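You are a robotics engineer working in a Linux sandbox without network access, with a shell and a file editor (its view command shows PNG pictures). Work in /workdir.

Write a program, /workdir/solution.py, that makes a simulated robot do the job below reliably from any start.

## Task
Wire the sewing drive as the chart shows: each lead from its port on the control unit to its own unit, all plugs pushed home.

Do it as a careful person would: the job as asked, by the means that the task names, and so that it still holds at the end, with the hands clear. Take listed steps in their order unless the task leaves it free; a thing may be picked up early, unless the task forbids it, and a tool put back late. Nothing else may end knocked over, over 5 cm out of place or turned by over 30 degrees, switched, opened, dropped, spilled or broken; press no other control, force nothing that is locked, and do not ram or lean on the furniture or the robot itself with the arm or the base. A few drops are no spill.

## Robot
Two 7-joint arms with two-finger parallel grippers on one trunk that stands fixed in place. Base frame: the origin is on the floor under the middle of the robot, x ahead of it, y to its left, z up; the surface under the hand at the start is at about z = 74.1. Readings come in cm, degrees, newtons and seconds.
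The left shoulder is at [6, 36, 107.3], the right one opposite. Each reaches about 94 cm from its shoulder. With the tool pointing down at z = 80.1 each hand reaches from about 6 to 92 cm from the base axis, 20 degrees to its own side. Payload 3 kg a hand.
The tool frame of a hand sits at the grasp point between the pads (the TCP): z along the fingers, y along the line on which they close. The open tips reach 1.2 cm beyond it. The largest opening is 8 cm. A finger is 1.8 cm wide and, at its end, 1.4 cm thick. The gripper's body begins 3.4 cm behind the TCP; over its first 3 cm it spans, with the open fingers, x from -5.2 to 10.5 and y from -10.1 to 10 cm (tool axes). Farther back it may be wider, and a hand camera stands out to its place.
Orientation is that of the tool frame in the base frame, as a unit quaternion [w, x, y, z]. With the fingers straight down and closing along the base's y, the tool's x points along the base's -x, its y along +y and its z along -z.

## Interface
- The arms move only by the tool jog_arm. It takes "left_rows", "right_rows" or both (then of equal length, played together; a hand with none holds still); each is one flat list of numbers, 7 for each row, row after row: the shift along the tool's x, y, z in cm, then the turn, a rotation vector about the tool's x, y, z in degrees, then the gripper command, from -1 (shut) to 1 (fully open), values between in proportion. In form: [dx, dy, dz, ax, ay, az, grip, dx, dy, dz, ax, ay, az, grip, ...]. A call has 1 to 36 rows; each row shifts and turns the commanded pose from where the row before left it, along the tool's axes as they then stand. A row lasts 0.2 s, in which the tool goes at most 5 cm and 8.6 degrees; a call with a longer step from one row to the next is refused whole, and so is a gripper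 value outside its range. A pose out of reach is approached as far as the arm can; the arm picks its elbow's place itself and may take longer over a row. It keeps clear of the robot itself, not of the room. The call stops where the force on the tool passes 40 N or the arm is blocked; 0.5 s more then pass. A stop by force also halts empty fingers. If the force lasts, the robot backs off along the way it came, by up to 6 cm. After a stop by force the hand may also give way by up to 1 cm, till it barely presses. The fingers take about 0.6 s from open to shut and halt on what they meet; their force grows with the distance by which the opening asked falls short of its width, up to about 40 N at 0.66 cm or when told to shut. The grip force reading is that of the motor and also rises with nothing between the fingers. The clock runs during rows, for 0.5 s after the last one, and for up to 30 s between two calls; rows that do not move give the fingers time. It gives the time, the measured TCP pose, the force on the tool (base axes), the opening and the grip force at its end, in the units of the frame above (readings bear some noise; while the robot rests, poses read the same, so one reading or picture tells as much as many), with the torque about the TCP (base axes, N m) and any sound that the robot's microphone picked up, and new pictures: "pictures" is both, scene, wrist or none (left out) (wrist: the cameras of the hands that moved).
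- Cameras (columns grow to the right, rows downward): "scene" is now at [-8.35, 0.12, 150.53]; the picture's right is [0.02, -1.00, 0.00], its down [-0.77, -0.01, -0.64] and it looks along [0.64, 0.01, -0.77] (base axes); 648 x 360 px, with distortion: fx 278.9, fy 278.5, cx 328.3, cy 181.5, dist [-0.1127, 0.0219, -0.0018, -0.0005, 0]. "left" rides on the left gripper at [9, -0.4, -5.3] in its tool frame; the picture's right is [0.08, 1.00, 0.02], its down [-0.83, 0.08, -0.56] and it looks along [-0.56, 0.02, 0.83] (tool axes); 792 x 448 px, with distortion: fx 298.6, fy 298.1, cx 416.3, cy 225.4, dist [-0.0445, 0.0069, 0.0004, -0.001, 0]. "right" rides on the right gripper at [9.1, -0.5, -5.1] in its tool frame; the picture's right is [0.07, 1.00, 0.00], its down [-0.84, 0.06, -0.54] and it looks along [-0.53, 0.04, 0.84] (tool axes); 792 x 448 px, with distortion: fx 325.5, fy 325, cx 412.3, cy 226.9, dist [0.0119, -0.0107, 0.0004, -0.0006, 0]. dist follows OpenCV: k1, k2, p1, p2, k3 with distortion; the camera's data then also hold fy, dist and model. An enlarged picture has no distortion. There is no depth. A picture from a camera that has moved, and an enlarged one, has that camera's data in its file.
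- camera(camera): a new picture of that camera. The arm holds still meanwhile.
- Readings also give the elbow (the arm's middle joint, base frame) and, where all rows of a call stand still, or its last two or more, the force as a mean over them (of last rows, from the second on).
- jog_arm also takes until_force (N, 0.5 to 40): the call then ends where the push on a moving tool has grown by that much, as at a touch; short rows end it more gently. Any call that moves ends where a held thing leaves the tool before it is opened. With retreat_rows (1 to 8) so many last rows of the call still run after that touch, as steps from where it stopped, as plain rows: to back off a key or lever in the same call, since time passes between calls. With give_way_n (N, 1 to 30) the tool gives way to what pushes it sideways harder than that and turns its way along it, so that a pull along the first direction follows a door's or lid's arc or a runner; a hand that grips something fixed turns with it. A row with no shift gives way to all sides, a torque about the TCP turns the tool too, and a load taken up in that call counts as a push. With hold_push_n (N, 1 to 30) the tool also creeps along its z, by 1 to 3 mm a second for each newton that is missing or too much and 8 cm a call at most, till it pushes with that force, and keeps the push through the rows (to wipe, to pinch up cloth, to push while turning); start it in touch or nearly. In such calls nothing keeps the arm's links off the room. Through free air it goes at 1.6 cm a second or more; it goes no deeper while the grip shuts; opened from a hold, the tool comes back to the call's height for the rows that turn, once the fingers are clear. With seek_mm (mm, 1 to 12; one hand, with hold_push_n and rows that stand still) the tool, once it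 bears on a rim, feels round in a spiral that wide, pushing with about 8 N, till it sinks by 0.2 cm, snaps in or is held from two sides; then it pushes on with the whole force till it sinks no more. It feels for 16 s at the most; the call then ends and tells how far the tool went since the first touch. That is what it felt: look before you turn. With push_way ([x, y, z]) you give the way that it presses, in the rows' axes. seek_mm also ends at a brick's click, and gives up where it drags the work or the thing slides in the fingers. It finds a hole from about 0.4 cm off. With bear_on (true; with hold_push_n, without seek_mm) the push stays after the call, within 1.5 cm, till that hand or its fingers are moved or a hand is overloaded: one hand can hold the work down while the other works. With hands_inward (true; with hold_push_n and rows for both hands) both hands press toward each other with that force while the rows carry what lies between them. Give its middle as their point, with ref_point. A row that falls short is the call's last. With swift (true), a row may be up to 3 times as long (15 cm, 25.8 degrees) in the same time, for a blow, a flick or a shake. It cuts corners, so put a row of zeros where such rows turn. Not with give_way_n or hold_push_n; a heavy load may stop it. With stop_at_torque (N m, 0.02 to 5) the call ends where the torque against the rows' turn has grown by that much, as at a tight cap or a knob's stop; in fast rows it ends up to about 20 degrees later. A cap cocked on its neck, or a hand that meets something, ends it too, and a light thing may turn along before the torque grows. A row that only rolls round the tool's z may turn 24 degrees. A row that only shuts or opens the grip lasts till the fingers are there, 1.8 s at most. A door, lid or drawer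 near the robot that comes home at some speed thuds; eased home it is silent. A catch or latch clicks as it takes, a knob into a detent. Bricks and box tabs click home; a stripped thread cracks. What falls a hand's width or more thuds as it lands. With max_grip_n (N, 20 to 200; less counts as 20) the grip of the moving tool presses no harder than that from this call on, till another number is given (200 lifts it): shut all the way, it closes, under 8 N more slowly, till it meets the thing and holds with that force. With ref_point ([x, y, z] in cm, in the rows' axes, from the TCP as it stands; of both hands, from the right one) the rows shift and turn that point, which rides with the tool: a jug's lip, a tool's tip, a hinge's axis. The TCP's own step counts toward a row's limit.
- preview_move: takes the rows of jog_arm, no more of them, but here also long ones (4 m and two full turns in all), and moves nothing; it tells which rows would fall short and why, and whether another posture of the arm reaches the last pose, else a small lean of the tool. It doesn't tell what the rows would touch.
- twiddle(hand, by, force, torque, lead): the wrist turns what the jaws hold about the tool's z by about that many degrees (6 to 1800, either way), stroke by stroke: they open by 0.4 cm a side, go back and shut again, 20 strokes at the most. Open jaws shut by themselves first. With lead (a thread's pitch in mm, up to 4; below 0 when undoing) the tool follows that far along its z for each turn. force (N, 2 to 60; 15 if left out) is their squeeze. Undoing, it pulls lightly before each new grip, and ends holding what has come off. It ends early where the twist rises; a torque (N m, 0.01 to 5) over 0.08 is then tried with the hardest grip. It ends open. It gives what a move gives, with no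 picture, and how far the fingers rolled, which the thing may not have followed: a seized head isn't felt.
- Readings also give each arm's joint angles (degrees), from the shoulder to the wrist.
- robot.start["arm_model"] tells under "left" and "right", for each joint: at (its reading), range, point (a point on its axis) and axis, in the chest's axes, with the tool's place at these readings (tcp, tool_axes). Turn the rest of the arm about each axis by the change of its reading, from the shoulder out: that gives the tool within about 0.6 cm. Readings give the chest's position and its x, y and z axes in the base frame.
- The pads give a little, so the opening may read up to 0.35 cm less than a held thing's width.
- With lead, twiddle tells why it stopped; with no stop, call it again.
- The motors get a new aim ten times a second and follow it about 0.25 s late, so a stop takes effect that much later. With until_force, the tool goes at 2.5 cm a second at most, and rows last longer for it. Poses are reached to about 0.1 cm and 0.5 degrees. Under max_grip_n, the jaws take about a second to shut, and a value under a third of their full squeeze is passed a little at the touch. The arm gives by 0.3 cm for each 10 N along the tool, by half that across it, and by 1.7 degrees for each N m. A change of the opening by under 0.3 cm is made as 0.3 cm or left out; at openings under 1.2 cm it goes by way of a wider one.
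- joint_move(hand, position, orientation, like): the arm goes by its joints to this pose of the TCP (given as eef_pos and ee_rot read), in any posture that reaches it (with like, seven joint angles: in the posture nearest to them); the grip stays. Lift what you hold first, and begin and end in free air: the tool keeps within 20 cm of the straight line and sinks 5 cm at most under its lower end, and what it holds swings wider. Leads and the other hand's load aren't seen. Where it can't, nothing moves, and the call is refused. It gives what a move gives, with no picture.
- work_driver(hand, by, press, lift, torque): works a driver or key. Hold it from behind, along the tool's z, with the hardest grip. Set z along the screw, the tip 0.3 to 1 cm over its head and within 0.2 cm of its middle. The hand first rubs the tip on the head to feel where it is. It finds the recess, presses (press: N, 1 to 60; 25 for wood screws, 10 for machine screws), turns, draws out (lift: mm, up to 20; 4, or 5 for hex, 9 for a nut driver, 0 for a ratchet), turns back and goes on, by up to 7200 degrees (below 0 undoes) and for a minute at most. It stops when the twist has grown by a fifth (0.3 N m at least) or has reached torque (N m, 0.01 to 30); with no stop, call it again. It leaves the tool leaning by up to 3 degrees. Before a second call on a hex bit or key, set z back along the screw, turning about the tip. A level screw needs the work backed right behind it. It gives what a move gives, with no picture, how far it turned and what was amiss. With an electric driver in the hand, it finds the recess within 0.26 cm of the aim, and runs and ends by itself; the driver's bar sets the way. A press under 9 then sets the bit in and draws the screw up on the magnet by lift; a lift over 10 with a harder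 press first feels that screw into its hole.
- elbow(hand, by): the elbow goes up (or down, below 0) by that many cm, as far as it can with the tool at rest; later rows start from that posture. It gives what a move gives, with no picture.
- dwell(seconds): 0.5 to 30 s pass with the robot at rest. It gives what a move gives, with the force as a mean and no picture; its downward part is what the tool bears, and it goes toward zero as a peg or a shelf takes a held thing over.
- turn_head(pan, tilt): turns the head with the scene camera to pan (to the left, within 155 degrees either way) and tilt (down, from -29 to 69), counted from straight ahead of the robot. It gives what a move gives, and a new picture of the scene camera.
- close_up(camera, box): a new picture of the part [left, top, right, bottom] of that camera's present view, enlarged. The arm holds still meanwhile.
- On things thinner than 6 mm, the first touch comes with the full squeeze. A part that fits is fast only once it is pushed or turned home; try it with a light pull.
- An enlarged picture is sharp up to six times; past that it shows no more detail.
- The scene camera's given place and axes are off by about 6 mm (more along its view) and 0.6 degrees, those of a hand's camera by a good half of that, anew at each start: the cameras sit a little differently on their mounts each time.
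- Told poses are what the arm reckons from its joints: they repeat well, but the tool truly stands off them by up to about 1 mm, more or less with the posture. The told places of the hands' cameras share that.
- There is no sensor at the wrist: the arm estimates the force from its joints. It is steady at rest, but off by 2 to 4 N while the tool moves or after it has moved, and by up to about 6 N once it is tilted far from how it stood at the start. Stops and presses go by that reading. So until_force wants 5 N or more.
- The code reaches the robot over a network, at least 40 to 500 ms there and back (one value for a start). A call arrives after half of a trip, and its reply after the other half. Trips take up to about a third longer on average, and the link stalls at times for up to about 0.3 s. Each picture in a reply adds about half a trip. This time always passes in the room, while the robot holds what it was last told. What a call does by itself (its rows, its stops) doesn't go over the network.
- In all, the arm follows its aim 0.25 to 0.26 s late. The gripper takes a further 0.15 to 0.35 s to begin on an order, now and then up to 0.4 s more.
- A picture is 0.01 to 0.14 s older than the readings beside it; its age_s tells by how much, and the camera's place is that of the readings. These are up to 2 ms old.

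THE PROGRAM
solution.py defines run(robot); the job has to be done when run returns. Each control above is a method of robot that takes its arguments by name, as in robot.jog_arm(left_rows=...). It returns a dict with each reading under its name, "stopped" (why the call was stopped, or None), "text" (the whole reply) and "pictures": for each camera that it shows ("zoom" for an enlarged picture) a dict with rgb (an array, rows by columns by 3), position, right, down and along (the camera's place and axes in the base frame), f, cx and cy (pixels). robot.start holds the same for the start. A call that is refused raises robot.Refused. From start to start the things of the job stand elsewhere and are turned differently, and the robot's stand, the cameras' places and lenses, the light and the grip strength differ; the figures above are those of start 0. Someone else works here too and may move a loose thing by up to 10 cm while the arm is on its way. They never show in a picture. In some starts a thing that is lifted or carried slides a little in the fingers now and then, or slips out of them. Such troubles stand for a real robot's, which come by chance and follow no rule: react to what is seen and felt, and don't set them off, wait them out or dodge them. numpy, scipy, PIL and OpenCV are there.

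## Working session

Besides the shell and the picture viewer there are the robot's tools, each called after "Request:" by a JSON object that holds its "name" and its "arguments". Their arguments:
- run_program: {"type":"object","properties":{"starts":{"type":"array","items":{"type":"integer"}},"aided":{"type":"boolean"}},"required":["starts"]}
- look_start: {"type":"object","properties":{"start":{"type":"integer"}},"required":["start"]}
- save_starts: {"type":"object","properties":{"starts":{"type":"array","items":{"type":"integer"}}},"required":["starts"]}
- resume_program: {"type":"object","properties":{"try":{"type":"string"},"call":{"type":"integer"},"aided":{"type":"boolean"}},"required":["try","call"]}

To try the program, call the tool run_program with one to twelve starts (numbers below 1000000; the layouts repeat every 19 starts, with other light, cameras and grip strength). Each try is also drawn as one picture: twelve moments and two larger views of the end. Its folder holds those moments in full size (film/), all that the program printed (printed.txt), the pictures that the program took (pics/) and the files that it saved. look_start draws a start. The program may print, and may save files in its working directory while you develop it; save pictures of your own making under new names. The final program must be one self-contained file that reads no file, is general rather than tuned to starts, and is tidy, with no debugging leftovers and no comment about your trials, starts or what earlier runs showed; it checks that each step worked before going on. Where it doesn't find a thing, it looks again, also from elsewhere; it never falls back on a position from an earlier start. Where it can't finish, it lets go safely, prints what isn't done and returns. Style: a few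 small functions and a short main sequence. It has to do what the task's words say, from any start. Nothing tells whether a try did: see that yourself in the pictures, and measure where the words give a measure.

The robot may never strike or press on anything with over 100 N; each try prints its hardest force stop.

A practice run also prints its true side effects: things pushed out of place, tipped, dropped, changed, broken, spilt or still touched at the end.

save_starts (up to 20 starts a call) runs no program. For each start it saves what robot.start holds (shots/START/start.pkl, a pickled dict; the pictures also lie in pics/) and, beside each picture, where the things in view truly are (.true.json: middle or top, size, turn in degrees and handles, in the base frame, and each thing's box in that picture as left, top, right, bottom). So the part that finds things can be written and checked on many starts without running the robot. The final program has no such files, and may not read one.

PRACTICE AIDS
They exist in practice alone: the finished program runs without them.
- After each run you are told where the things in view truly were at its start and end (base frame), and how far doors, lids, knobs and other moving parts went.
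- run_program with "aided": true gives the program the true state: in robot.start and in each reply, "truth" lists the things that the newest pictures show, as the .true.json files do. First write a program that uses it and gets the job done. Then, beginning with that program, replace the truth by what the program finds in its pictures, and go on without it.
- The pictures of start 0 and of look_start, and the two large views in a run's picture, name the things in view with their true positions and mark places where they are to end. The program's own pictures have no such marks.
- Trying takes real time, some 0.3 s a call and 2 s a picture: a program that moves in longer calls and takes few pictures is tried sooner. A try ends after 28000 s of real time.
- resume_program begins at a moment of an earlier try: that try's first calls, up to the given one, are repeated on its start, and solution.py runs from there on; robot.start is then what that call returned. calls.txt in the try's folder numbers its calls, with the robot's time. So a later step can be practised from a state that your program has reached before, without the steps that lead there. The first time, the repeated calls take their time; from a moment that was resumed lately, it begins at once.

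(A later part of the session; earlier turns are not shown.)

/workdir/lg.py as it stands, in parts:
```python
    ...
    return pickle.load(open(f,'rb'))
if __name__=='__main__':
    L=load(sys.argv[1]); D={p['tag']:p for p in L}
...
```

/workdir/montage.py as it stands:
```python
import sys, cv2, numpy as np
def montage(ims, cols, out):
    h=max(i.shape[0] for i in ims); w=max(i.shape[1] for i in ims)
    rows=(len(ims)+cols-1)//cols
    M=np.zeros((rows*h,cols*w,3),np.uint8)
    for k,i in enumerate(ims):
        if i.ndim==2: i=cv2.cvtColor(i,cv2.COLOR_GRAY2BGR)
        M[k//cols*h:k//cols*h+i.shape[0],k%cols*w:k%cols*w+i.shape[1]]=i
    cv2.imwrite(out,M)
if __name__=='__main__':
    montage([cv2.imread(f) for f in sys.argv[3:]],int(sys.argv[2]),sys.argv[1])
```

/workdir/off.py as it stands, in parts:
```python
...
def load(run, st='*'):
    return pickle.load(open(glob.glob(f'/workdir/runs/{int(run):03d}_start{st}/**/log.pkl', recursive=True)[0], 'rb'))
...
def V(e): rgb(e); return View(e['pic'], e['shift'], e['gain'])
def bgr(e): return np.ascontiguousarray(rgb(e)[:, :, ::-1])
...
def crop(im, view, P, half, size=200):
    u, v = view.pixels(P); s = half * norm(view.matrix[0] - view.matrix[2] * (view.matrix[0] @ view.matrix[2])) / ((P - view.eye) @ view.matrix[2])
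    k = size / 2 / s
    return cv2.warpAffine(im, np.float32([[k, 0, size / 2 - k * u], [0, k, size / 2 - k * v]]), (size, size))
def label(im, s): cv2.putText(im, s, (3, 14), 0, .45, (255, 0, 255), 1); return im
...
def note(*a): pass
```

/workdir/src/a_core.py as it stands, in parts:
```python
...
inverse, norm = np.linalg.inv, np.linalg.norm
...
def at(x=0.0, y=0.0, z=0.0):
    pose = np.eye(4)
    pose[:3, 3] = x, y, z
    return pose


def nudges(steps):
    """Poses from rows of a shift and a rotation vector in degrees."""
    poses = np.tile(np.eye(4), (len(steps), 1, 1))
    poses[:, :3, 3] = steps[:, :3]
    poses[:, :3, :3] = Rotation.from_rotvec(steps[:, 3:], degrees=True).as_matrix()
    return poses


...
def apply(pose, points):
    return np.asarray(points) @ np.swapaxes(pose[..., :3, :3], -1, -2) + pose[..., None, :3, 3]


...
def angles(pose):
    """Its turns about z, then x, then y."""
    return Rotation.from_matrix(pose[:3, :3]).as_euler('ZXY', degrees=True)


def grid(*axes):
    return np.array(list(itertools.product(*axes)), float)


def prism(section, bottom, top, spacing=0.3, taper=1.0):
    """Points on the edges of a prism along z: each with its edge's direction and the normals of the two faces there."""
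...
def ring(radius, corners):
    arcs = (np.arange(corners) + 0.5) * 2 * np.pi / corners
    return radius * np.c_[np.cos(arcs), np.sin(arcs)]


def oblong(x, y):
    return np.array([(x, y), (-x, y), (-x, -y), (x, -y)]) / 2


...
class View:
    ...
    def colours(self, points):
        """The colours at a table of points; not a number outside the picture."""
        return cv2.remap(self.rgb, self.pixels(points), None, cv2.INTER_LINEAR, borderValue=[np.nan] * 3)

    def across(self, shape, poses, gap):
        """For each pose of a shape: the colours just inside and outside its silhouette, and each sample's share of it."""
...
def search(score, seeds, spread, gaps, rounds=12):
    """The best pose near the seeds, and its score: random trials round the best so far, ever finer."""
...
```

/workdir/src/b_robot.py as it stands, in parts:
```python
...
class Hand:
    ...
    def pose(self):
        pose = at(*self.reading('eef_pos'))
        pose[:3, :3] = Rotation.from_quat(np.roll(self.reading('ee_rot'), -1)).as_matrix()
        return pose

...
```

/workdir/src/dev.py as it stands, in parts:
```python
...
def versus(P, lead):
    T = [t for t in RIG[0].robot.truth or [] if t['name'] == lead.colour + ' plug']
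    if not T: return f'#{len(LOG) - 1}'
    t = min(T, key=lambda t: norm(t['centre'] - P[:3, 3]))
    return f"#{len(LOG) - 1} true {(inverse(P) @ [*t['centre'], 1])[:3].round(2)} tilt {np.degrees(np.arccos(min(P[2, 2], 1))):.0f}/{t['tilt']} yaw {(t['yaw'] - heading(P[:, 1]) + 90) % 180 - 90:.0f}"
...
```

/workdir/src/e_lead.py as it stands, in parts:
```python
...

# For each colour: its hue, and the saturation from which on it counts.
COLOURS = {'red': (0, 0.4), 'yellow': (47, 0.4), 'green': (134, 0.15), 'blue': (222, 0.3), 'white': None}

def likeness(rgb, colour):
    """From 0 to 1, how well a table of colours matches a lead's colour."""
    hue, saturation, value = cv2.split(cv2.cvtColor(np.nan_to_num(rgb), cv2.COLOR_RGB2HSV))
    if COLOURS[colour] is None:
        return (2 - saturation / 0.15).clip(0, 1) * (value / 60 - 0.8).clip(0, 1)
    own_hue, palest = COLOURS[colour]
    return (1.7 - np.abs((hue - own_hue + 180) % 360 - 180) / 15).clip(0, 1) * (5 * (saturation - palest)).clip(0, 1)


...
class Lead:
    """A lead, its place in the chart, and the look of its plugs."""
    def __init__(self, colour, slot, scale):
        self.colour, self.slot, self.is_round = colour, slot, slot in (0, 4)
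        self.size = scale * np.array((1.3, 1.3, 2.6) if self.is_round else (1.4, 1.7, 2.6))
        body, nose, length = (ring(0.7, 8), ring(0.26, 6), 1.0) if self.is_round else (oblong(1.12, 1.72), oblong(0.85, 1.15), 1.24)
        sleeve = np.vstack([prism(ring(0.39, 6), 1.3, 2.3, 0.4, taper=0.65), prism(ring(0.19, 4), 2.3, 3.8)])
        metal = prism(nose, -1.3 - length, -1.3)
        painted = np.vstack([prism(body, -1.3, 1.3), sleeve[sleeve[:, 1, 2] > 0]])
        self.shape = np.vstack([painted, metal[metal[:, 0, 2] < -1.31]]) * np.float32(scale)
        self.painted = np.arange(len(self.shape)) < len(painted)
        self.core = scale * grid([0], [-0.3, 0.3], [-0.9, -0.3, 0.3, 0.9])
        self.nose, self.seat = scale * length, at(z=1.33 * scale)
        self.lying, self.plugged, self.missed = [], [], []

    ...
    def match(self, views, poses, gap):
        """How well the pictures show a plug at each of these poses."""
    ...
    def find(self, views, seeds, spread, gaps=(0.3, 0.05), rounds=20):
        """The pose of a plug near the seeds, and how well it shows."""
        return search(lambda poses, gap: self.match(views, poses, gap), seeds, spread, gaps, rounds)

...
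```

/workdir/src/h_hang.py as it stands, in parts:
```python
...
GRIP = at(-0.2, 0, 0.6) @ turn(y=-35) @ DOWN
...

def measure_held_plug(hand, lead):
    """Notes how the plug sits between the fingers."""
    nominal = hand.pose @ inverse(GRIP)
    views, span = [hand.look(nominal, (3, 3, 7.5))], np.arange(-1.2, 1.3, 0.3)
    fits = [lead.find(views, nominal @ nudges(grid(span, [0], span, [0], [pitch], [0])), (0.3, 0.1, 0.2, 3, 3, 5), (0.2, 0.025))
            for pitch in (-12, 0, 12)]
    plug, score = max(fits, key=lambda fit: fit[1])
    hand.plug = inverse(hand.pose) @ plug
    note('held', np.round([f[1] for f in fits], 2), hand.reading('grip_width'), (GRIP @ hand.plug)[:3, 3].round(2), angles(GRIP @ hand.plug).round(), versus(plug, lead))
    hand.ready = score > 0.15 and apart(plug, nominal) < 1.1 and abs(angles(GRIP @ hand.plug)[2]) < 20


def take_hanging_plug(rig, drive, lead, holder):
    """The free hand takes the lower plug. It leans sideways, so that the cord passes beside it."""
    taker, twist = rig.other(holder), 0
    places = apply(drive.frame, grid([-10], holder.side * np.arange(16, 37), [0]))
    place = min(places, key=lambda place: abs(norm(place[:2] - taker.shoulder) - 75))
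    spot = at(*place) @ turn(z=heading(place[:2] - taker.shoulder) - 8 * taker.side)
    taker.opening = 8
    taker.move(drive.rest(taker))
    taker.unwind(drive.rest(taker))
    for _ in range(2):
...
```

View /workdir/v/a.png

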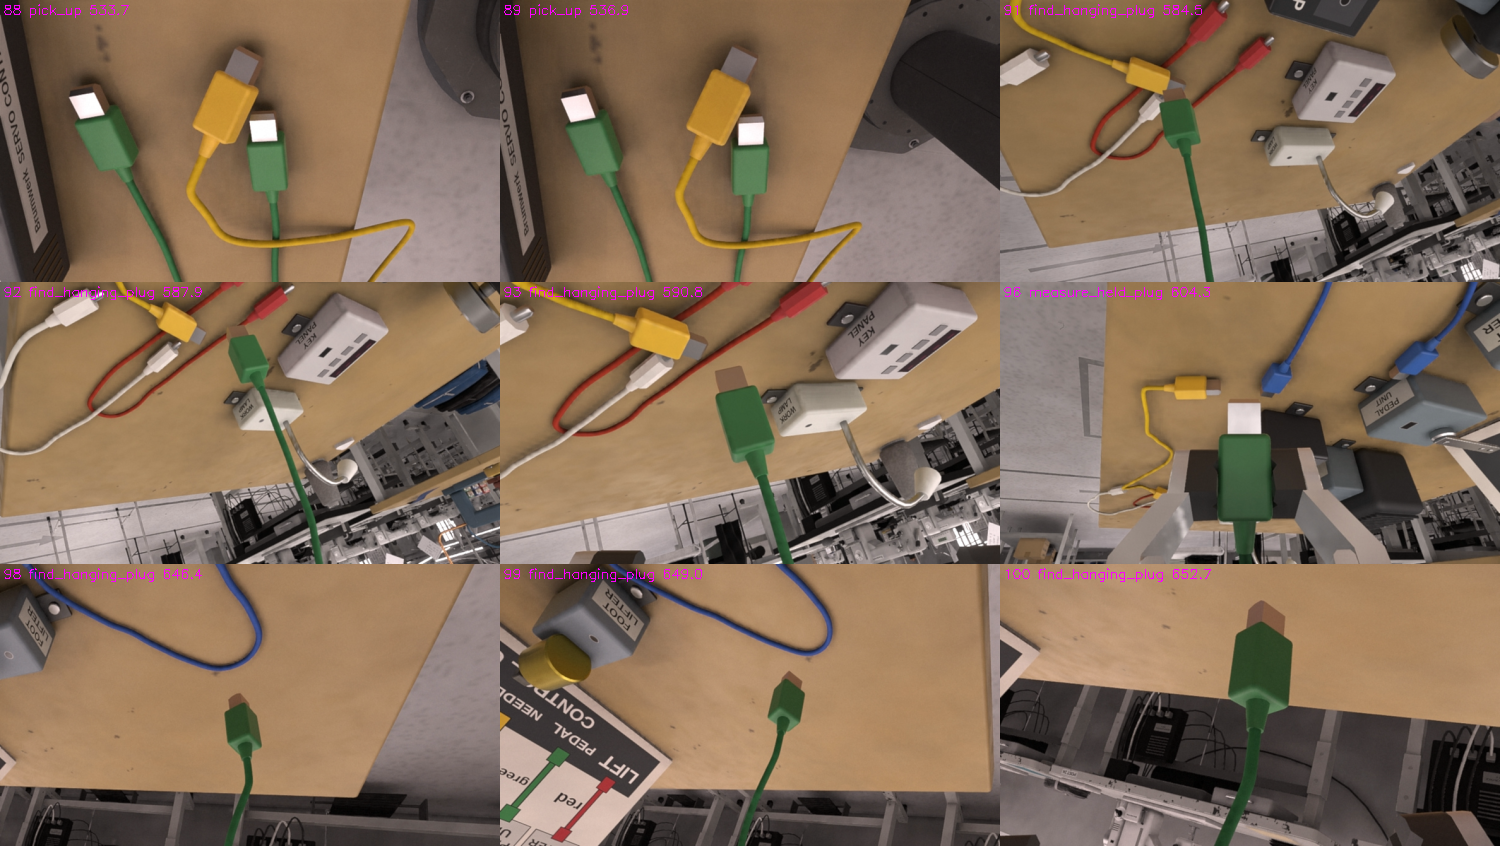

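```bash
cd /workdir && nproc && free -g | head -2 && cat > t_col2.py <<'EOF'
from off import *
import collections
S=collections.defaultdict(list)
for run,st in [(22,17),(22,0),(22,3),(22,4),(22,13),(21,17)]:
    for e in load(run,st):
        if e['tag'] not in ('find_hanging_plug','measure_held_plug','pick_up'): continue
        T=[t for t in e['truth'] if t['name']==e['colour']+' plug' and norm(t['centre']-e['place'][:3,3])<4]
        if not T: continue
        t=min(T,key=lambda t:norm(t['centre']-e['place'][:3,3]))
        v=V(e); c=v.colours(np.array([[t['centre']]]))
        del e['pic']['rgb']
        if np.isnan(c).any(): continue
        h,s,val=cv2.cvtColor(c,cv2.COLOR_RGB2HSV)[0,0]
        if e['colour']=='red' and h>180: h-=360
        S[e['colour'],e['tag'][:7],st].append((h,s,val))
for k in sorted(S):
    a=np.array(S[k]); print(*k,len(a),'H',np.percentile(a[:,0],[0,50,100]).round(),'S',np.percentile(a[:,1],[0,50,100]).round(2),'V',np.percentile(a[:,2],[0,50,100]).round())
EOF
python t_col2.py
```

```text
2
               total        used        free      shared  buff/cache   available
Mem:               3           0           3           0           0           3
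blue find_ha 3 9 H [219. 221. 227.] S [0.45 0.57 0.63] V [ 80.  93. 113.]
blue find_ha 4 9 H [221. 222. 226.] S [0.56 0.65 0.7 ] V [ 80. 100. 118.]
blue find_ha 13 9 H [218. 221. 229.] S [0.41 0.65 0.7 ] V [ 62.  87. 105.]
blue find_ha 17 36 H [222. 224. 226.] S [0.56 0.62 0.69] V [101. 133. 157.]
blue measure 3 23 H [218. 220. 223.] S [0.5  0.54 0.6 ] V [ 62.  86. 119.]
blue measure 4 23 H [218. 221. 222.] S [0.59 0.64 0.69] V [ 65.  86. 124.]
blue measure 13 17 H [218. 219. 221.] S [0.58 0.61 0.68] V [ 60.  70. 125.]
blue measure 17 17 H [222. 224. 226.] S [0.56 0.61 0.69] V [ 72.  92. 131.]
blue pick_up 0 2 H [ 30. 125. 221.] S [0.21 0.4  0.59] V [132. 133. 135.]
blue pick_up 3 2 H [220. 220. 220.] S [0.61 0.62 0.63] V [148. 149. 149.]
blue pick_up 4 2 H [221. 221. 221.] S [0.65 0.67 0.68] V [159. 164. 168.]
blue pick_up 13 2 H [219. 219. 220.] S [0.66 0.67 0.68] V [146. 151. 157.]
blue pick_up 17 4 H [223. 223. 224.] S [0.66 0.67 0.68] V [160. 161. 164.]
green find_ha 3 18 H [110. 112. 123.] S [0.43 0.45 0.47] V [68. 73. 97.]
green find_ha 4 33 H [107. 117. 125.] S [0.5  0.53 0.58] V [66. 75. 92.]
green find_ha 13 12 H [108. 114. 122.] S [0.5  0.52 0.55] V [61. 68. 86.]
green find_ha 17 33 H [111. 124. 134.] S [0.44 0.5  0.57] V [71. 80. 98.]
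green measure 3 1 H [125. 125. 125.] S [0.34 0.34 0.34] V [100. 100. 100.]
green measure 4 1 H [127. 127. 127.] S [0.45 0.45 0.45] V [99. 99. 99.]
green measure 13 1 H [128. 128. 128.] S [0.43 0.43 0.43] V [100. 100. 100.]
green measure 17 10 H [125. 131. 134.] S [0.42 0.5  0.52] V [ 53.  77. 100.]
green pick_up 0 12 H [126. 128. 191.] S [0.   0.37 0.38] V [ 86. 126. 133.]
green pick_up 3 2 H [123. 124. 125.] S [0.35 0.35 0.35] V [134. 135. 137.]
green pick_up 4 2 H [129. 130. 130.] S [0.48 0.49 0.5 ] V [117. 123. 128.]
green pick_up 13 6 H [126. 127. 128.] S [0.41 0.43 0.43] V [114. 120. 124.]
green pick_up 17 6 H [133. 134. 135.] S [0.41 0.42 0.44] V [141. 155. 160.]
red find_ha 3 6 H [1. 1. 2.] S [0.67 0.68 0.7 ] V [ 90. 114. 133.]
red find_ha 4 6 H [2. 4. 5.] S [0.79 0.8  0.81] V [109. 121. 141.]
red find_ha 13 6 H [1. 1. 2.] S [0.71 0.74 0.76] V [ 97. 118. 152.]
red find_ha 17 10 H [5. 6. 7.] S [0.54 0.66 0.8 ] V [114. 146. 188.]
red measure 3 8 H [-2. -0.  1.] S [0.54 0.62 0.67] V [ 92. 105. 132.]
red measure 4 9 H [1. 3. 4.] S [0.67 0.72 0.76] V [ 82. 114. 130.]
red measure 13 16 H [-1. -0.  1.] S [0.59 0.66 0.71] V [ 71.  93. 121.]
red measure 17 2 H [7. 8. 8.] S [0.58 0.62 0.65] V [117. 118. 118.]
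red pick_up 3 2 H [-1. -1. -1.] S [0.51 0.54 0.57] V [160. 160. 160.]
red pick_up 4 2 H [1. 1. 1.] S [0.65 0.65 0.65] V [160. 160. 161.]
red pick_up 13 2 H [-2. -1.  0.] S [0.6  0.62 0.63] V [150. 153. 156.]
red pick_up 17 4 H [6. 6. 7.] S [0.66 0.68 0.71] V [188. 192. 199.]
white find_ha 3 9 H [24. 29. 33.] S [0.1  0.13 0.18] V [120. 132. 182.]
white find_ha 17 3 H [36. 38. 40.] S [0.08 0.09 0.1 ] V [154. 161. 199.]
white measure 3 10 H [28. 30. 43.] S [0.07 0.13 0.19] V [117. 139. 198.]
white measure 17 1 H [37. 37. 37.] S [0.12 0.12 0.12] V [153. 153. 153.]
white pick_up 3 2 H [29. 32. 35.] S [0.06 0.06 0.07] V [202. 204. 206.]
white pick_up 4 2 H [37. 38. 39.] S [0.07 0.07 0.07] V [199. 202. 206.]
white pick_up 13 2 H [29. 32. 34.] S [0.06 0.06 0.06] V [183. 183. 184.]
white pick_up 17 2 H [31. 32. 33.] S [0.08 0.08 0.08] V [218. 221. 225.]
yellow find_ha 0 9 H [42. 43. 44.] S [0.75 0.75 0.77] V [149. 167. 188.]
yellow find_ha 3 12 H [39. 41. 42.] S [0.75 0.77 0.78] V [123. 143. 186.]
yellow find_ha 4 6 H [41. 43. 43.] S [0.91 0.93 0.94] V [140. 151. 170.]
yellow find_ha 13 9 H [40. 41. 42.] S [0.84 0.88 0.89] V [130. 155. 170.]
yellow find_ha 17 45 H [43. 46. 48.] S [0.72 0.83 0.92] V [135. 170. 215.]
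yellow measure 0 17 H [40. 42. 44.] S [0.65 0.67 0.72] V [107. 129. 180.]
yellow measure 3 23 H [40. 41. 43.] S [0.67 0.71 0.76] V [106. 123. 173.]
yellow measure 4 23 H [40. 42. 45.] S [0.81 0.85 0.88] V [105. 126. 162.]
yellow measure 13 17 H [40. 41. 42.] S [0.75 0.82 0.84] V [ 84. 108. 169.]
yellow measure 17 18 H [43. 44. 46.] S [0.78 0.8  0.89] V [110. 139. 180.]
yellow pick_up 0 2 H [44. 44. 45.] S [0.69 0.7  0.71] V [206. 215. 223.]
yellow pick_up 3 2 H [43. 43. 43.] S [0.71 0.72 0.72] V [218. 219. 220.]
yellow pick_up 4 2 H [44. 45. 45.] S [0.87 0.87 0.87] V [215. 218. 221.]
yellow pick_up 13 2 H [43. 43. 43.] S [0.82 0.83 0.83] V [206. 218. 229.]
yellow pick_up 17 4 H [47. 47. 48.] S [0.82 0.83 0.85] V [185. 197. 207.]
```

```bash
cd /workdir && cat > t_view.py <<'EOF'
from off import *
ims=[]
for run,st,idx in [(22,17,[32,139,38]),(22,3,[96,144,220,259,216,255]),(22,4,[150,226,29])]:
    L=load(run,st)
    for i in idx:
        e=L[i]; v=V(e); ims.append(label(crop(bgr(e),v,e['place'][:3,3],3.3,375)[:,62:312].copy(),f"{st} {i} {e['tag'][:7]}"))
montage(ims,6,'v/a.png')
EOF
python t_view.py
```

```text
(no output)
```

View /workdir/v/a.png

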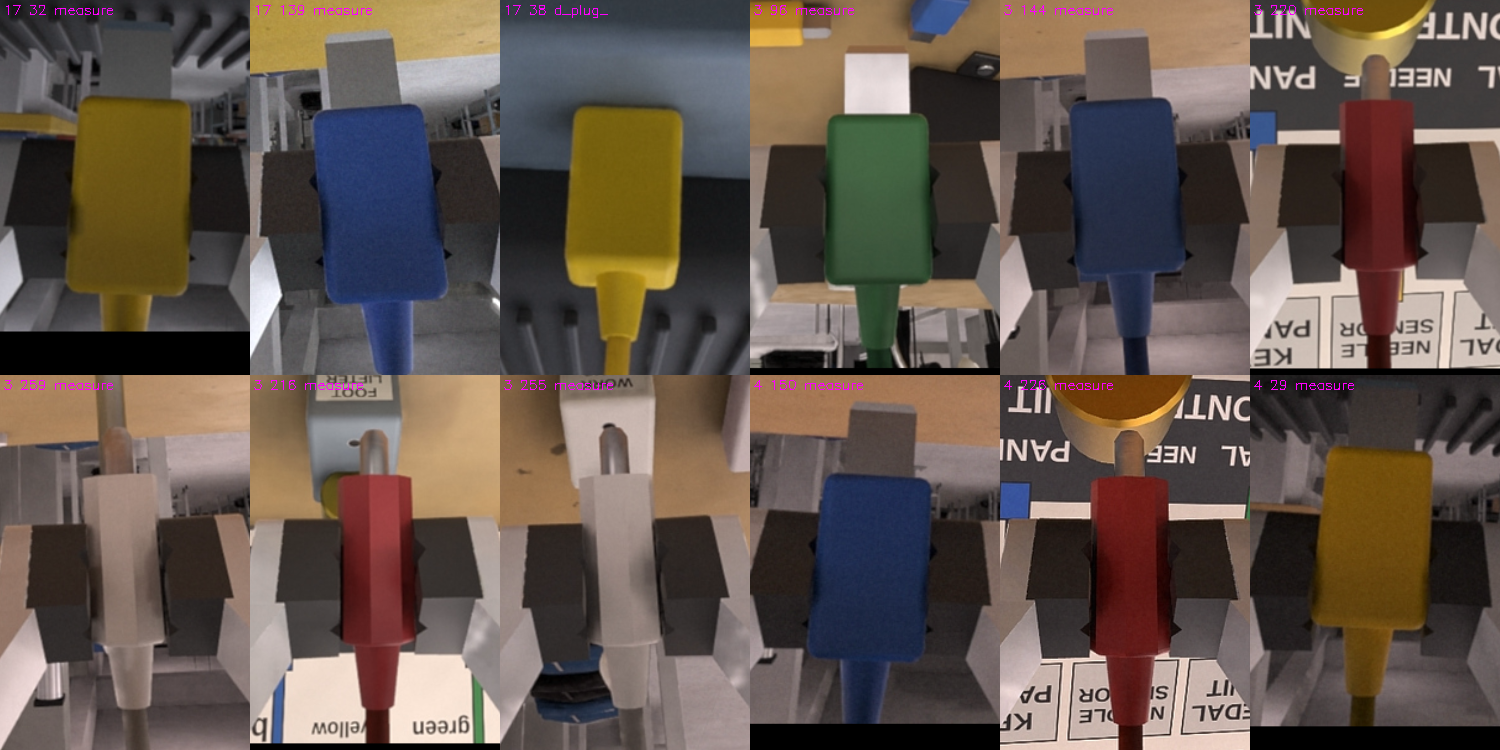

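```bash
cd /workdir && python - <<'EOF'
def sub(f, a, b):
    s = open(f).read(); assert s.count(a) == 1, (f, a, s.count(a)); open(f, 'w').write(s.replace(a, b))
sub('src/e_lead.py', '''# For each colour: its hue, and the saturation from which on it counts.
COLOURS = {'red': (0, 0.4), 'yellow': (47, 0.4), 'green': (134, 0.15), 'blue': (222, 0.3), 'white': None}''',
'''# For each colour: its hue, how far that may stray, and the saturation from which on it counts.
COLOURS = {'red': (2, 15, 0.35), 'yellow': (46, 15, 0.4), 'green': (125, 35, 0.13), 'blue': (222, 20, 0.25), 'white': None}''')
sub('src/e_lead.py', "own_hue, palest = COLOURS[colour]", "own_hue, stray, palest = COLOURS[colour]")
sub('src/e_lead.py', "- 180) / 15)", "- 180) / stray)")
open('ed.py','w').write('''def sub(f, a, b):
    s = open(f).read(); assert s.count(a) == 1, (f, a, s.count(a)); open(f, 'w').write(s.replace(a, b))
''')
EOF
for s in 17 0 3 4 13; do grep -m1 "'red'" runs/022_start$s/notes.txt | cut -c50-; grep held runs/022_start$s/notes.txt | sed 's/.*\] \(1\.[0-9]*\) \[.*/\1/' | sort | uniq -c | tr '\n' ' '; echo; done; python -c "
from off import *
for s in (17,0,3,4,13): print(s,{t['name']:t['size'] for t in load(22,s)[2]['truth']+load(22,s)[7]['truth']})"; cat t_dim.py | head -40
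```

```text
] 1.0897606164091689 [52.20515387  1.14987486 74.42557136]
     33 1.92 
] 0.9948940807963149 [63.55464621 -1.04757122 74.04940684]
     17 1.74 
] 1.003786005380085 [ 61.86824997 -12.51662277  73.82783134]
      1 1.26      17 1.29      19 1.71      28 1.75 
] 1.055745479900682 [60.25095157 -4.16141366 72.8416323 ]
      2 1.35       1 1.36       6 1.4      45 1.84       2 1.85 
] 1.0030643746830628 [57.52465598 -1.11616485 74.56283071]
      1  341.9 SETBACK stopped in row 7 (right hand): the held thing left the tool; the commanded pose is now the measured one ['pick_up:580', 'move:228']        1  382.6 SETBACK stopped in row 14 (right hand): the held thing left the tool; the commanded pose is now the measured one ['pick_up:580', 'move:228']        5 1.25      10 1.27       1 1.37       6 1.7      27 1.75       2 1.78 
17 {'red plug': [1.5, 1.5, 5.1], 'green plug': [1.9, 1.5, 5.4], 'yellow plug': [1.9, 1.5, 5.4], 'blue plug': [1.9, 1.5, 5.4], 'white plug': [1.5, 1.5, 5.1]}
0 {'red plug': [1.4, 1.4, 4.6], 'green plug': [1.7, 1.4, 4.9], 'yellow plug': [1.7, 1.4, 4.9], 'blue plug': [1.7, 1.4, 4.9], 'white plug': [1.4, 1.4, 4.6]}
3 {'red plug': [1.4, 1.4, 4.6], 'green plug': [1.8, 1.4, 5.0], 'yellow plug': [1.8, 1.4, 5.0], 'blue plug': [1.8, 1.4, 5.0], 'white plug': [1.4, 1.4, 4.6]}
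4 {'red plug': [1.4, 1.4, 4.9], 'green plug': [1.8, 1.4, 5.2], 'yellow plug': [1.8, 1.4, 5.2], 'blue plug': [1.8, 1.4, 5.2], 'white plug': [1.4, 1.4, 4.9]}
13 {'red plug': [1.4, 1.4, 4.6], 'green plug': [1.8, 1.4, 5.0], 'yellow plug': [1.8, 1.4, 5.0], 'blue plug': [1.8, 1.4, 5.0], 'white plug': [1.4, 1.4, 4.6]}
from off import *
from scipy.optimize import minimize
SL={'red':0,'green':1,'yellow':2,'blue':3,'white':4}
def build(c,k,p):
    ld=Lead(c,SL[c],k)
    if ld.is_round: r,h,nr,nl,sr,tp,sl=p; body,nose=ring(r,8),ring(nr,8)
    else: t,w,h,nt,nw,nl,sr,tp,sl=p; body,nose=oblong(t,w),oblong(nt,nw)
    sleeve=np.vstack([prism(ring(sr,8),h,h+sl,.4,taper=tp),prism(ring(.19,4),h+sl,3.8)]); metal=prism(nose,-h-nl,-h)
    pa=np.vstack([prism(body,-h,h),sleeve[sleeve[:,1,2]>0]]); ld.shape=np.vstack([pa,metal[metal[:,0,2]<-h-.01]])*np.float32(k); ld.painted=np.arange(len(ld.shape))<len(pa); return ld
D=[]
for run,st,k,idx in ((21,17,1.091,(16,73,85,88,97,116)),(19,17,1.091,None),(20,0,1.0,None)):
    L=load(run,st)
    for i in idx or [i for i,e in enumerate(L) if e['tag']=='held']:
        e=L[i]; H=e['place']; t=min(e['truth'],key=lambda t:norm(t['centre']-H[:3,3])); D.append((V(e),H,t,k))
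def ev(p):
    o=[]
    for v,H,t,k in D:
        ld=build(t['name'].split()[0],k,p); P,s=max((ld.find([v],at(*(t['centre']-H[:3,3]))@H,(.2,.1,.1,3,5,4),(.12,.025)) for _ in range(2)),key=lambda f:f[1])
        o.append([s,*H[:3,:3].T@(t['centre']-P[:3,3]),angles(inverse(H)@P)[2]])
    o=np.array(o); print(p,o.mean(0).round(3),o.std(0).round(2))
b=[1.25,1.72,1.325,.8,1.15,1.2,.39,.65,1.0]; ev(b)
for j,ds in ((0,(-.15,.15)),(1,(-.03,.03)),(2,(-.025,.025)),(3,(-.15,.1)),(4,(-.04,.04)),(5,(-.08,-.04,.04)),(6,(-.03,.03)),(7,(-.07,.07))):
    for d in ds: q=list(b); q[j]=round(q[j]+d,3); ev(q)
```

```bash
cd /workdir && cat > mkheld.py <<'EOF'
from off import *
D=[]
for run,st,k in [(22,17,1.0898),(22,0,.9949),(22,3,1.0038),(22,4,1.0557),(22,13,1.003),(21,17,1.0915)]:
    L=load(run,st)
    for i,e in enumerate(L):
        if e['tag']=='measure_held_plug' and L[i-1]['tag']!='d_plug_in' or e['tag']=='measure_held_plug' and L[i-2]['tag']=='d_plug_in':
            H=e['place']; T=[t for t in e['truth'] if t['name']==e['colour']+' plug' and norm(t['centre']-H[:3,3])<1.3]
            if T and T[0]['tilt']<35: D.append((f'{run}/{st}/{i}',dict(e,truth=T[0]),k,'sock' if L[i-1]['tag'] in('s_approach','approach') else 'free'))
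pickle.dump(D,open('held.pkl','wb')); print(len(D))
EOF
python mkheld.py; cat > t_held.py <<'EOF'
from off import *
import off
SL={'red':0,'green':1,'yellow':2,'blue':3,'white':4}
def cham(t,w,c): return np.array([(sx*(t/2-a),sy*(w/2-b)) for (sx,sy),ab in zip(((1,1),(-1,1),(-1,-1),(1,-1)),(1,-1,1,-1)) for a,b in ((0,c),(c,0))[::ab]])
def build(c,k,p):
    ld=Lead(c,SL[c],k)
    if ld.is_round: r,h,nr,nl,sr,tp,sl=p; body,nose=ring(r,16),ring(nr,8)
    else: t,w,h,nt,nw,nl,sr,tp,sl=p; body,nose=cham(t,w,.15),oblong(nt,nw)
    sleeve=np.vstack([prism(ring(sr,10),h,h+sl,.3,taper=tp),prism(ring(.16,6),h+sl,3.0)]); metal=prism(nose,-h-nl,-h)
    pa=np.vstack([prism(body,-h,h),sleeve[sleeve[:,1,2]>0]]); ld.shape=np.vstack([pa,metal[metal[:,0,2]<-h-.01]])*np.float32(k); ld.painted=np.arange(len(ld.shape))<len(pa); return ld
D=pickle.load(open('held.pkl','rb'))
def sharp(v,ld,poses,gap,c):
    a,b,sh=v.across(ld.shape,poses,gap); return np.nansum(sh*np.tanh(norm(a-b,axis=-1)/c),1)
def ev(rnd,p,c=40,gaps=(.06,.02),pitch=2,verbose=False):
    o=[]
    for name,e,k,kind in D:
        if (e['colour'] in('red','white'))!=rnd: continue
        v,H,t=V(e),e['place'],e['truth']; ld=build(e['colour'],k,p)
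        P,s=search(lambda P,g:sharp(v,ld,P,g,c),e['rough'],(.15,.03,.03,1,pitch,2),gaps,14)
        o.append([s,*H[:3,:3].T@(t['centre']-P[:3,3]),*angles(inverse(H)@P),SL[e['colour']],kind=='sock'])
        if verbose: print(name,e['colour'],kind,np.round(o[-1][:4],2),np.round(o[-1][4:7]),t['tilt'] if kind=='sock' else '',(H[:3,:3].T@(t['centre']-H[:3,3])).round(2))
    o=np.array(o); print(p,c,gaps,o.mean(0)[:7].round(3),o.std(0)[1:7].round(2),{int(s):round(o[o[:,7]==s,1].mean(),2).item() for s in set(o[:,7])},flush=True)
B={False:[1.35,1.75,1.33,.85,1.15,1.25,.39,.65,1.0],True:[.67,1.35,.25,.8,.39,.65,1.0]}
if 'rough' not in D[0][1]:
    for name,e,k,kind in D:
        v,H,t=V(e),e['place'],e['truth']; ld=build(e['colour'],k,B[e['colour'] in('red','white')]); span=np.arange(-1.2,1.3,.3)
        e['rough']=ld.find([v],H@nudges(grid(span,[0],span,[0],[0],[0])),(.3,.1,.2,3,0,0),(.2,.05),12)[0]; del e['pic']['rgb']
    pickle.dump(D,open('held.pkl','wb'))
if __name__=='__main__':
    t0=time.time()
    ev(False,B[False],verbose=True); ev(True,B[True],verbose=True); print(time.time()-t0)
EOF
python t_held.py | awk 'NR%2==0 || /red|white|^\[/'
```

```text
102
22/17/27 yellow free [ 0.61  0.03 -0.01 -0.1 ] [-4.  1.  1.]  [-0.22  0.05 -0.15]
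22/17/32 yellow sock [ 0.51  0.   -0.12 -0.03] [1. 0. 1.] 2 [-0.2  -0.03 -0.07]
22/17/43 yellow sock [ 0.66  0.03 -0.03 -0.16] [ 0. -0. -0.] 1 [-0.05 -0.11 -0.29]
22/17/86 green free [ 0.6  -0.01 -0.01 -0.05] [2. 0. 5.]  [-1.08  0.05 -0.01]
22/17/134 blue free [ 0.57 -0.04  0.02 -0.07] [-1.  0. -0.]  [-0.23  0.06 -0.14]
22/17/139 blue sock [ 0.62 -0.04 -0.07 -0.21] [-1.  0.  0.] 3 [-0.07 -0.12 -0.08]
22/17/146 blue sock [ 0.49  0.04 -0.07 -0.07] [-1.  0.  0.] 2 [-0.11 -0.03 -0.14]
22/0/17 yellow free [ 0.52  0.13  0.03 -0.16] [-1. -1. -3.]  [ 0.11 -0.03 -0.4 ]
22/0/28 yellow free [ 0.54  0.06  0.07 -0.12] [-2. -0. -3.]  [-0.    0.07 -0.39]
22/0/39 yellow free [ 0.72  0.1   0.01 -0.23] [ 0.  0. -2.]  [-0.14  0.02 -0.41]
22/0/63 yellow free [ 0.43 -0.05  0.07 -0.09] [ 1. -1. -2.]  [0.06 0.06 0.12]
22/3/27 yellow free [ 0.66  0.03 -0.05 -0.13] [ 2.  1. -3.]  [ 0.39 -0.03 -0.17]
22/3/32 yellow sock [ 0.57  0.09 -0.02 -0.17] [-3.  1.  2.] 3 [-0.09 -0.1  -0.55]
22/3/58 yellow free [ 0.62  0.15 -0.03 -0.13] [ 1. -1. -2.]  [-0.01  0.01 -0.65]
22/3/96 green free [ 0.68 -0.07  0.01 -0.17] [ 1.  1. -6.]  [ 0.17  0.03 -0.  ]
22/3/139 blue free [ 0.67  0.01  0.   -0.21] [ 1.  1. -6.]  [ 0.15 -0.03 -0.5 ]
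22/3/144 blue sock [ 0.65 -0.03  0.03 -0.25] [-1.  1. -7.] 3 [-0.16  0.01 -0.29]
22/3/170 blue free [ 0.75  0.13  0.02 -0.11] [ 0. -0. -9.]  [ 0.01  0.   -0.17]
22/4/17 yellow free [ 0.64  0.02  0.04 -0.  ] [-3.  2. -2.]  [-0.04 -0.01 -0.47]
22/4/25 yellow free [ 0.71 -0.06  0.11 -0.06] [ 1.  0. -2.]  [-0.09  0.08 -0.54]
22/4/48 yellow free [ 0.78  0.04  0.   -0.17] [ 0. -1. -3.]  [ 0.32  0.02 -0.24]
22/4/72 yellow free [ 0.56 -0.09  0.1  -0.06] [ 2.  0. -4.]  [0.17 0.07 0.05]
22/4/138 blue free [ 0.54  0.01 -0.01 -0.12] [ 2. -1. -2.]  [-0.17 -0.11 -0.12]
22/4/146 blue free [ 0.66  0.    0.05 -0.08] [ 1.  0. -2.]  [-0.13 -0.04 -0.09]
22/4/175 blue free [ 0.59 -0.12  0.03 -0.05] [ 3.  0. -3.]  [-0.27  0.02 -0.24]
22/4/180 blue sock [ 0.52 -0.01  0.08 -0.07] [-4.  1. -4.] 2 [-0.13 -0.1  -0.27]
22/13/27 yellow free [ 0.76  0.02  0.02 -0.07] [-2.  2. -1.]  [-0.15  0.09 -0.43]
22/13/32 yellow sock [ 0.46  0.02  0.1  -0.21] [ 0. -0.  0.] 1 [ 0.13 -0.03 -0.26]
22/13/43 yellow sock [ 0.66  0.09 -0.06 -0.12] [ 3.  0. -2.] 1 [-0.15 -0.07 -0.4 ]
22/13/94 green free [ 0.71  0.13 -0.04 -0.13] [-5.  0. -2.]  [ 0.11 -0.08 -0.32]
22/13/129 blue free [ 0.66 -0.04 -0.04 -0.11] [-1.  1.  2.]  [-0.22  0.02 -0.01]
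22/13/134 blue sock [ 0.46  0.03  0.13 -0.12] [ 2. -1. -2.] 1 [-0.04  0.07 -0.32]
22/13/160 blue free [ 0.58  0.08  0.12 -0.17] [ -0.  -0. -11.]  [-0.46  0.1  -0.43]
21/17/16 yellow free [ 0.77 -0.16 -0.   -0.11] [ 1. -1. -0.]  [ 0.01 -0.06 -0.33]
21/17/79 green free [ 0.54 -0.89  0.07 -0.25] [-13.   0.   1.]  [0.24 0.1  0.  ]
21/17/88 green sock [ 0.57  0.04 -0.08 -0.15] [ 1.  0. -2.] 2 [-0.29 -0.08 -0.26]
21/17/116 blue free [ 0.71 -0.08 -0.03 -0.1 ] [ 2. -1.  4.]  [-0.28 -0.06 -0.1 ]
[1.35, 1.75, 1.33, 0.85, 1.15, 1.25, 0.39, 0.65, 1.0] 40 (0.06, 0.02) [ 0.619 -0.002  0.025 -0.138 -0.159 -0.017 -2.129] [0.13 0.06 0.06 2.47 0.65 3.09] {1: -0.09, 2: 0.01, 3: 0.0}
22/3/208 red free [ 0.52  0.1  -0.06  0.12] [-1. -0.  2.]  [ 0.17 -0.03 -0.02]
22/3/215 red free [ 0.7   0.19 -0.04  0.03] [-3.  0. -1.]  [-0.12 -0.05 -0.01]
22/3/216 red free [ 0.65  0.1  -0.02  0.07] [2. 1. 3.]  [ 0.07 -0.01 -0.07]
22/3/220 red sock [ 0.6   0.06 -0.06  0.05] [1. 1. 2.] 1 [ 0.12 -0.01 -0.1 ]
22/3/225 red free [ 0.62  0.22 -0.04  0.05] [0. 0. 5.]  [-0.1  -0.03 -0.04]
22/3/229 red sock [ 0.56  0.24 -0.02  0.05] [4. 1. 1.] 3 [-0.16 -0.03 -0.04]
22/3/247 white free [ 0.62 -0.01 -0.04  0.  ] [-1.  1. -1.]  [ 0.11 -0.05 -0.1 ]
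22/3/254 white free [0.63 0.21 0.   0.07] [-4.  0.  1.]  [ 0.01 -0.04  0.07]
22/3/255 white free [0.43 2.15 0.01 1.44] [-6. -4. -5.]  [ 0.05 -0.11 -0.07]
22/3/259 white sock [ 0.52 -0.23  0.05  0.02] [4. 1. 2.] 3 [ 0.01 -0.01 -0.11]
22/3/271 white free [ 0.56 -0.08 -0.04  0.05] [-3. -1.  1.]  [ 0.11 -0.06 -0.19]
22/3/272 white free [0.39 2.34 0.13 1.35] [ 7. -0. -4.]  [ 0.14 -0.03 -0.15]
22/3/276 white sock [ 0.36 -1.06 -0.06  0.29] [-0. -4.  7.] 1 [ 0.06 -0.1  -0.22]
22/4/214 red free [0.57 0.05 0.04 0.04] [ 3. -1.  2.]  [0.17 0.09 0.  ]
22/4/221 red free [ 0.54 -0.02  0.11  0.11] [-6. -0. -0.]  [-0.03  0.03  0.12]
22/4/222 red free [0.7  0.1  0.01 0.12] [ 0. -0.  2.]  [0.21 0.03 0.12]
22/4/226 red sock [ 0.68 -0.05 -0.03  0.08] [-6. -1. -0.] 0 [0.09 0.04 0.06]
22/4/229 red free [ 0.5  -0.13  0.04  0.12] [-3.  0.  0.]  [-0.05 -0.01  0.13]
22/4/233 red sock [0.56 0.15 0.08 0.23] [-4. -0.  3.] 1 [0.   0.   0.21]
22/13/185 red free [ 0.61  0.24 -0.04  0.07] [-1. -0.  1.]  [ 0.04 -0.01 -0.26]
22/13/192 red free [0.43 0.02 0.18 0.06] [ 5. -1.  1.]  [0.12 0.07 0.04]
22/13/193 red free [ 0.66  0.18 -0.05  0.14] [0. 1. 2.]  [ 0.02 -0.05 -0.19]
22/13/197 red sock [ 0.64  0.32 -0.07  0.09] [0. 0. 2.] 1 [ 0.02  0.05 -0.21]
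22/13/202 red free [ 0.38 -0.03  0.05 -0.01] [ 7. -0.  0.]  [ 0.1   0.01 -0.07]
22/13/206 red sock [ 0.39 -0.15  0.11 -0.07] [6. 0. 0.] 2 [ 0.07 -0.02 -0.1 ]
22/13/226 red free [0.64 0.15 0.   0.11] [0. 0. 0.]  [-0.21 -0.02  0.08]
21/17/169 red free [0.48 0.24 0.03 0.18] [0. 1. 2.]  [-0.17  0.08  0.07]
21/17/210 white free [ 0.43 -0.4  -0.09  0.24] [7. 0. 5.]  [0.14 0.03 0.01]
[0.67, 1.35, 0.25, 0.8, 0.39, 0.65, 1.0] 40 (0.06, 0.02) [ 0.549  0.175  0.007  0.183  0.396 -0.158  1.096] [0.63 0.07 0.34 3.81 1.21 2.4 ] {0: 0.1, 4: 0.37}
```

```bash
cd /workdir && python - <<'EOF'
from ed import sub
s=open('src/e_lead.py').read()
a=s.index("        self.size = scale"); b=s.index("        self.lying, self.plugged")
s=s[:a]+'''        self.size = scale * np.array((1.3, 1.3, 2.7) if self.is_round else (1.35, 1.75, 2.7))
        rounded = np.repeat(oblong(1.05, 1.45), 2, 0) + ring(0.16, 8)
        body, nose, length = (ring(0.665, 16), ring(0.25, 8), 0.82) if self.is_round else (rounded, oblong(0.85, 1.15), 1.25)
        sleeve = np.vstack([prism(ring(0.39, 8), 1.34, 2.34, 0.4, taper=0.65), prism(ring(0.17, 4), 2.34, 3.5)])
        metal = prism(nose, -1.34 - length, -1.34, 0.4)
        painted = np.vstack([prism(body, -1.34, 1.34, 0.4), sleeve[sleeve[:, 1, 2] > 0]])
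        self.shape = np.vstack([painted, metal[metal[:, 0, 2] < -1.35]]) * np.float32(scale)
        self.painted = np.arange(len(self.shape)) < len(painted)
        self.core = scale * grid([0], [-0.3, 0.3], [-0.9, -0.3, 0.3, 0.9])
        self.nose, self.seat = scale * length, at(z=1.35 * scale)
'''+s[b:]
open('src/e_lead.py','w').write(s)
s=open('src/h_hang.py').read()
a=s.index("def measure_held_plug"); b=s.index("def take_hanging_plug")
s=s[:a]+'''def measure_held_plug(hand, lead):
    """Notes how the plug sits between the fingers. Where the picture leaves doubt, it sits as it did."""
    before, span = hand.pose @ hand.plug, np.arange(-1.2, 1.3, 0.3)
    view = hand.look(before, (3, 3, 7))

    def likely(poses):
        return 1 - 0.2 * np.tanh(norm((poses - before)[:, :3, 3], axis=1))

    def sharpness(poses, gap):
        inside, outside, share = view.across(lead.shape, poses, gap)
        return likely(poses) * np.nansum(share * np.tanh(norm(inside - outside, axis=-1) / 40), 1)
    rough, _ = search(lambda poses, gap: likely(poses) * lead.match([view], poses, gap),
                      before @ nudges(grid(span, [0], span, [0], [0], [0])), (0.3, 0.1, 0.2, 3, 0, 0), (0.2, 0.05))
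    plug, score = max((search(sharpness, seed, (0.15, 0.05, 0.1, 1.5, 0, 0), (0.06, 0.02), 16) for seed in (before, rough)),
                      key=lambda fit: fit[1])
    hand.plug = inverse(hand.pose) @ plug
    note('held', round(score, 2), hand.reading('grip_width'), (GRIP @ hand.plug)[:3, 3].round(2), angles(GRIP @ hand.plug).round(), versus(plug, lead))
    hand.ready = score > 0.25 and norm((GRIP @ hand.plug)[:3, 3]) < 1.1


'''+s[b:]
open('src/h_hang.py','w').write(s)
EOF
cat > t_held2.py <<'EOF'
from off import *
import off
SL={'red':0,'green':1,'yellow':2,'blue':3,'white':4}
D=pickle.load(open('held.pkl','rb')); o=[]
N=[]
off.note=lambda *a:N.append(a); off.versus=lambda *a:''
class H:
    def look(s,*a): return s.v
    def reading(s,n): return 0
t0=time.time()
for name,e,k,kind in D:
    h=H(); h.v=V(e); h.pose=e['poses'][e['cam']]; h.plug=inverse(GRIP); ld=Lead(e['colour'],SL[e['colour']],k)
    measure_held_plug(h,ld); P=h.pose@h.plug; del e['pic']['rgb']
    o.append([N[-1][1],*apply(inverse(P),[e['truth']['centre']])[0],SL[e['colour']]])
    if abs(o[-1][1])>.17 or o[-1][0]<.42: print(name,e['colour'],kind,np.round(o[-1],2),e['width'][e['cam']]/k)
o=np.array(o)
for s in range(5): print(s,o[o[:,4]==s].mean(0)[:4].round(2),o[o[:,4]==s].std(0)[:4].round(2))
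print((time.time()-t0)/len(D),len(Lead('red',0,1).shape),len(Lead('red',1,1).shape))
EOF
python t_held2.py
```

```text
22/17/166 blue free [ 0.55 -0.19  0.02 -0.2   3.  ] 1.7617911543402456
22/0/32 yellow sock [ 0.37 -0.14  0.13 -0.14  2.  ] 1.7489194893959192
22/0/63 yellow free [ 0.4  -0.05  0.09 -0.09  2.  ] 1.7489194893959192
22/3/208 red free [ 0.4   0.14 -0.06  0.11  0.  ] 1.2851165570830843
22/4/175 blue free [ 0.49 -0.23  0.05 -0.04  3.  ] 1.7523917779672256
22/4/214 red free [0.52 0.2  0.06 0.01 0.  ] 1.288244766505636
22/4/222 red free [0.57 0.23 0.02 0.11 0.  ] 1.278772378516624
22/13/32 yellow sock [ 0.38 -0.    0.1  -0.21  2.  ] 1.7447657028913262
22/13/63 yellow free [ 0.39  0.05  0.11 -0.17  2.  ] 1.7447657028913262
22/13/134 blue sock [ 0.38  0.05  0.13 -0.12  3.  ] 1.7447657028913262
22/13/159 blue free [ 0.38  0.    0.11 -0.06  3.  ] 1.7447657028913262
22/13/160 blue free [ 0.4  -0.31  0.11 -0.16  3.  ] 1.7447657028913262
22/13/164 blue sock [ 0.37 -0.16  0.18 -0.09  3.  ] 1.7447657028913262
22/13/185 red free [ 0.53  0.3  -0.04  0.06  0.  ] 1.2662013958125624
22/13/192 red free [0.35 0.09 0.14 0.05 0.  ] 1.2662013958125624
22/13/193 red free [ 0.58  0.26 -0.05  0.13  0.  ] 1.2662013958125624
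22/13/197 red sock [ 0.56  0.3  -0.06  0.06  0.  ] 1.2662013958125624
22/13/202 red free [ 0.32  0.07  0.05 -0.02  0.  ] 1.2462612163509472
22/13/206 red sock [ 0.32 -0.01  0.11 -0.04  0.  ] 1.2462612163509472
22/13/226 red free [0.55 0.24 0.   0.08 0.  ] 1.3659022931206384
21/17/73 green free [ 0.41 -0.03 -0.   -0.02  1.  ] 1.7590471827759964
21/17/169 red free [0.38 0.18 0.03 0.2  0.  ] 1.3467704993128722
21/17/210 white free [ 0.4   0.02 -0.04  0.19  4.  ] 1.2643151626202473
0 [0.49 0.13 0.01 0.07] [0.09 0.1  0.06 0.07]
1 [ 0.53 -0.04  0.01 -0.12] [0.06 0.07 0.05 0.06]
2 [ 0.53 -0.04  0.03 -0.13] [0.09 0.06 0.06 0.06]
3 [ 0.52 -0.07  0.04 -0.14] [0.08 0.1  0.07 0.06]
4 [ 0.49  0.05 -0.02  0.07] [0.05 0.06 0.03 0.06]
0.26771388334386487 216 160
```

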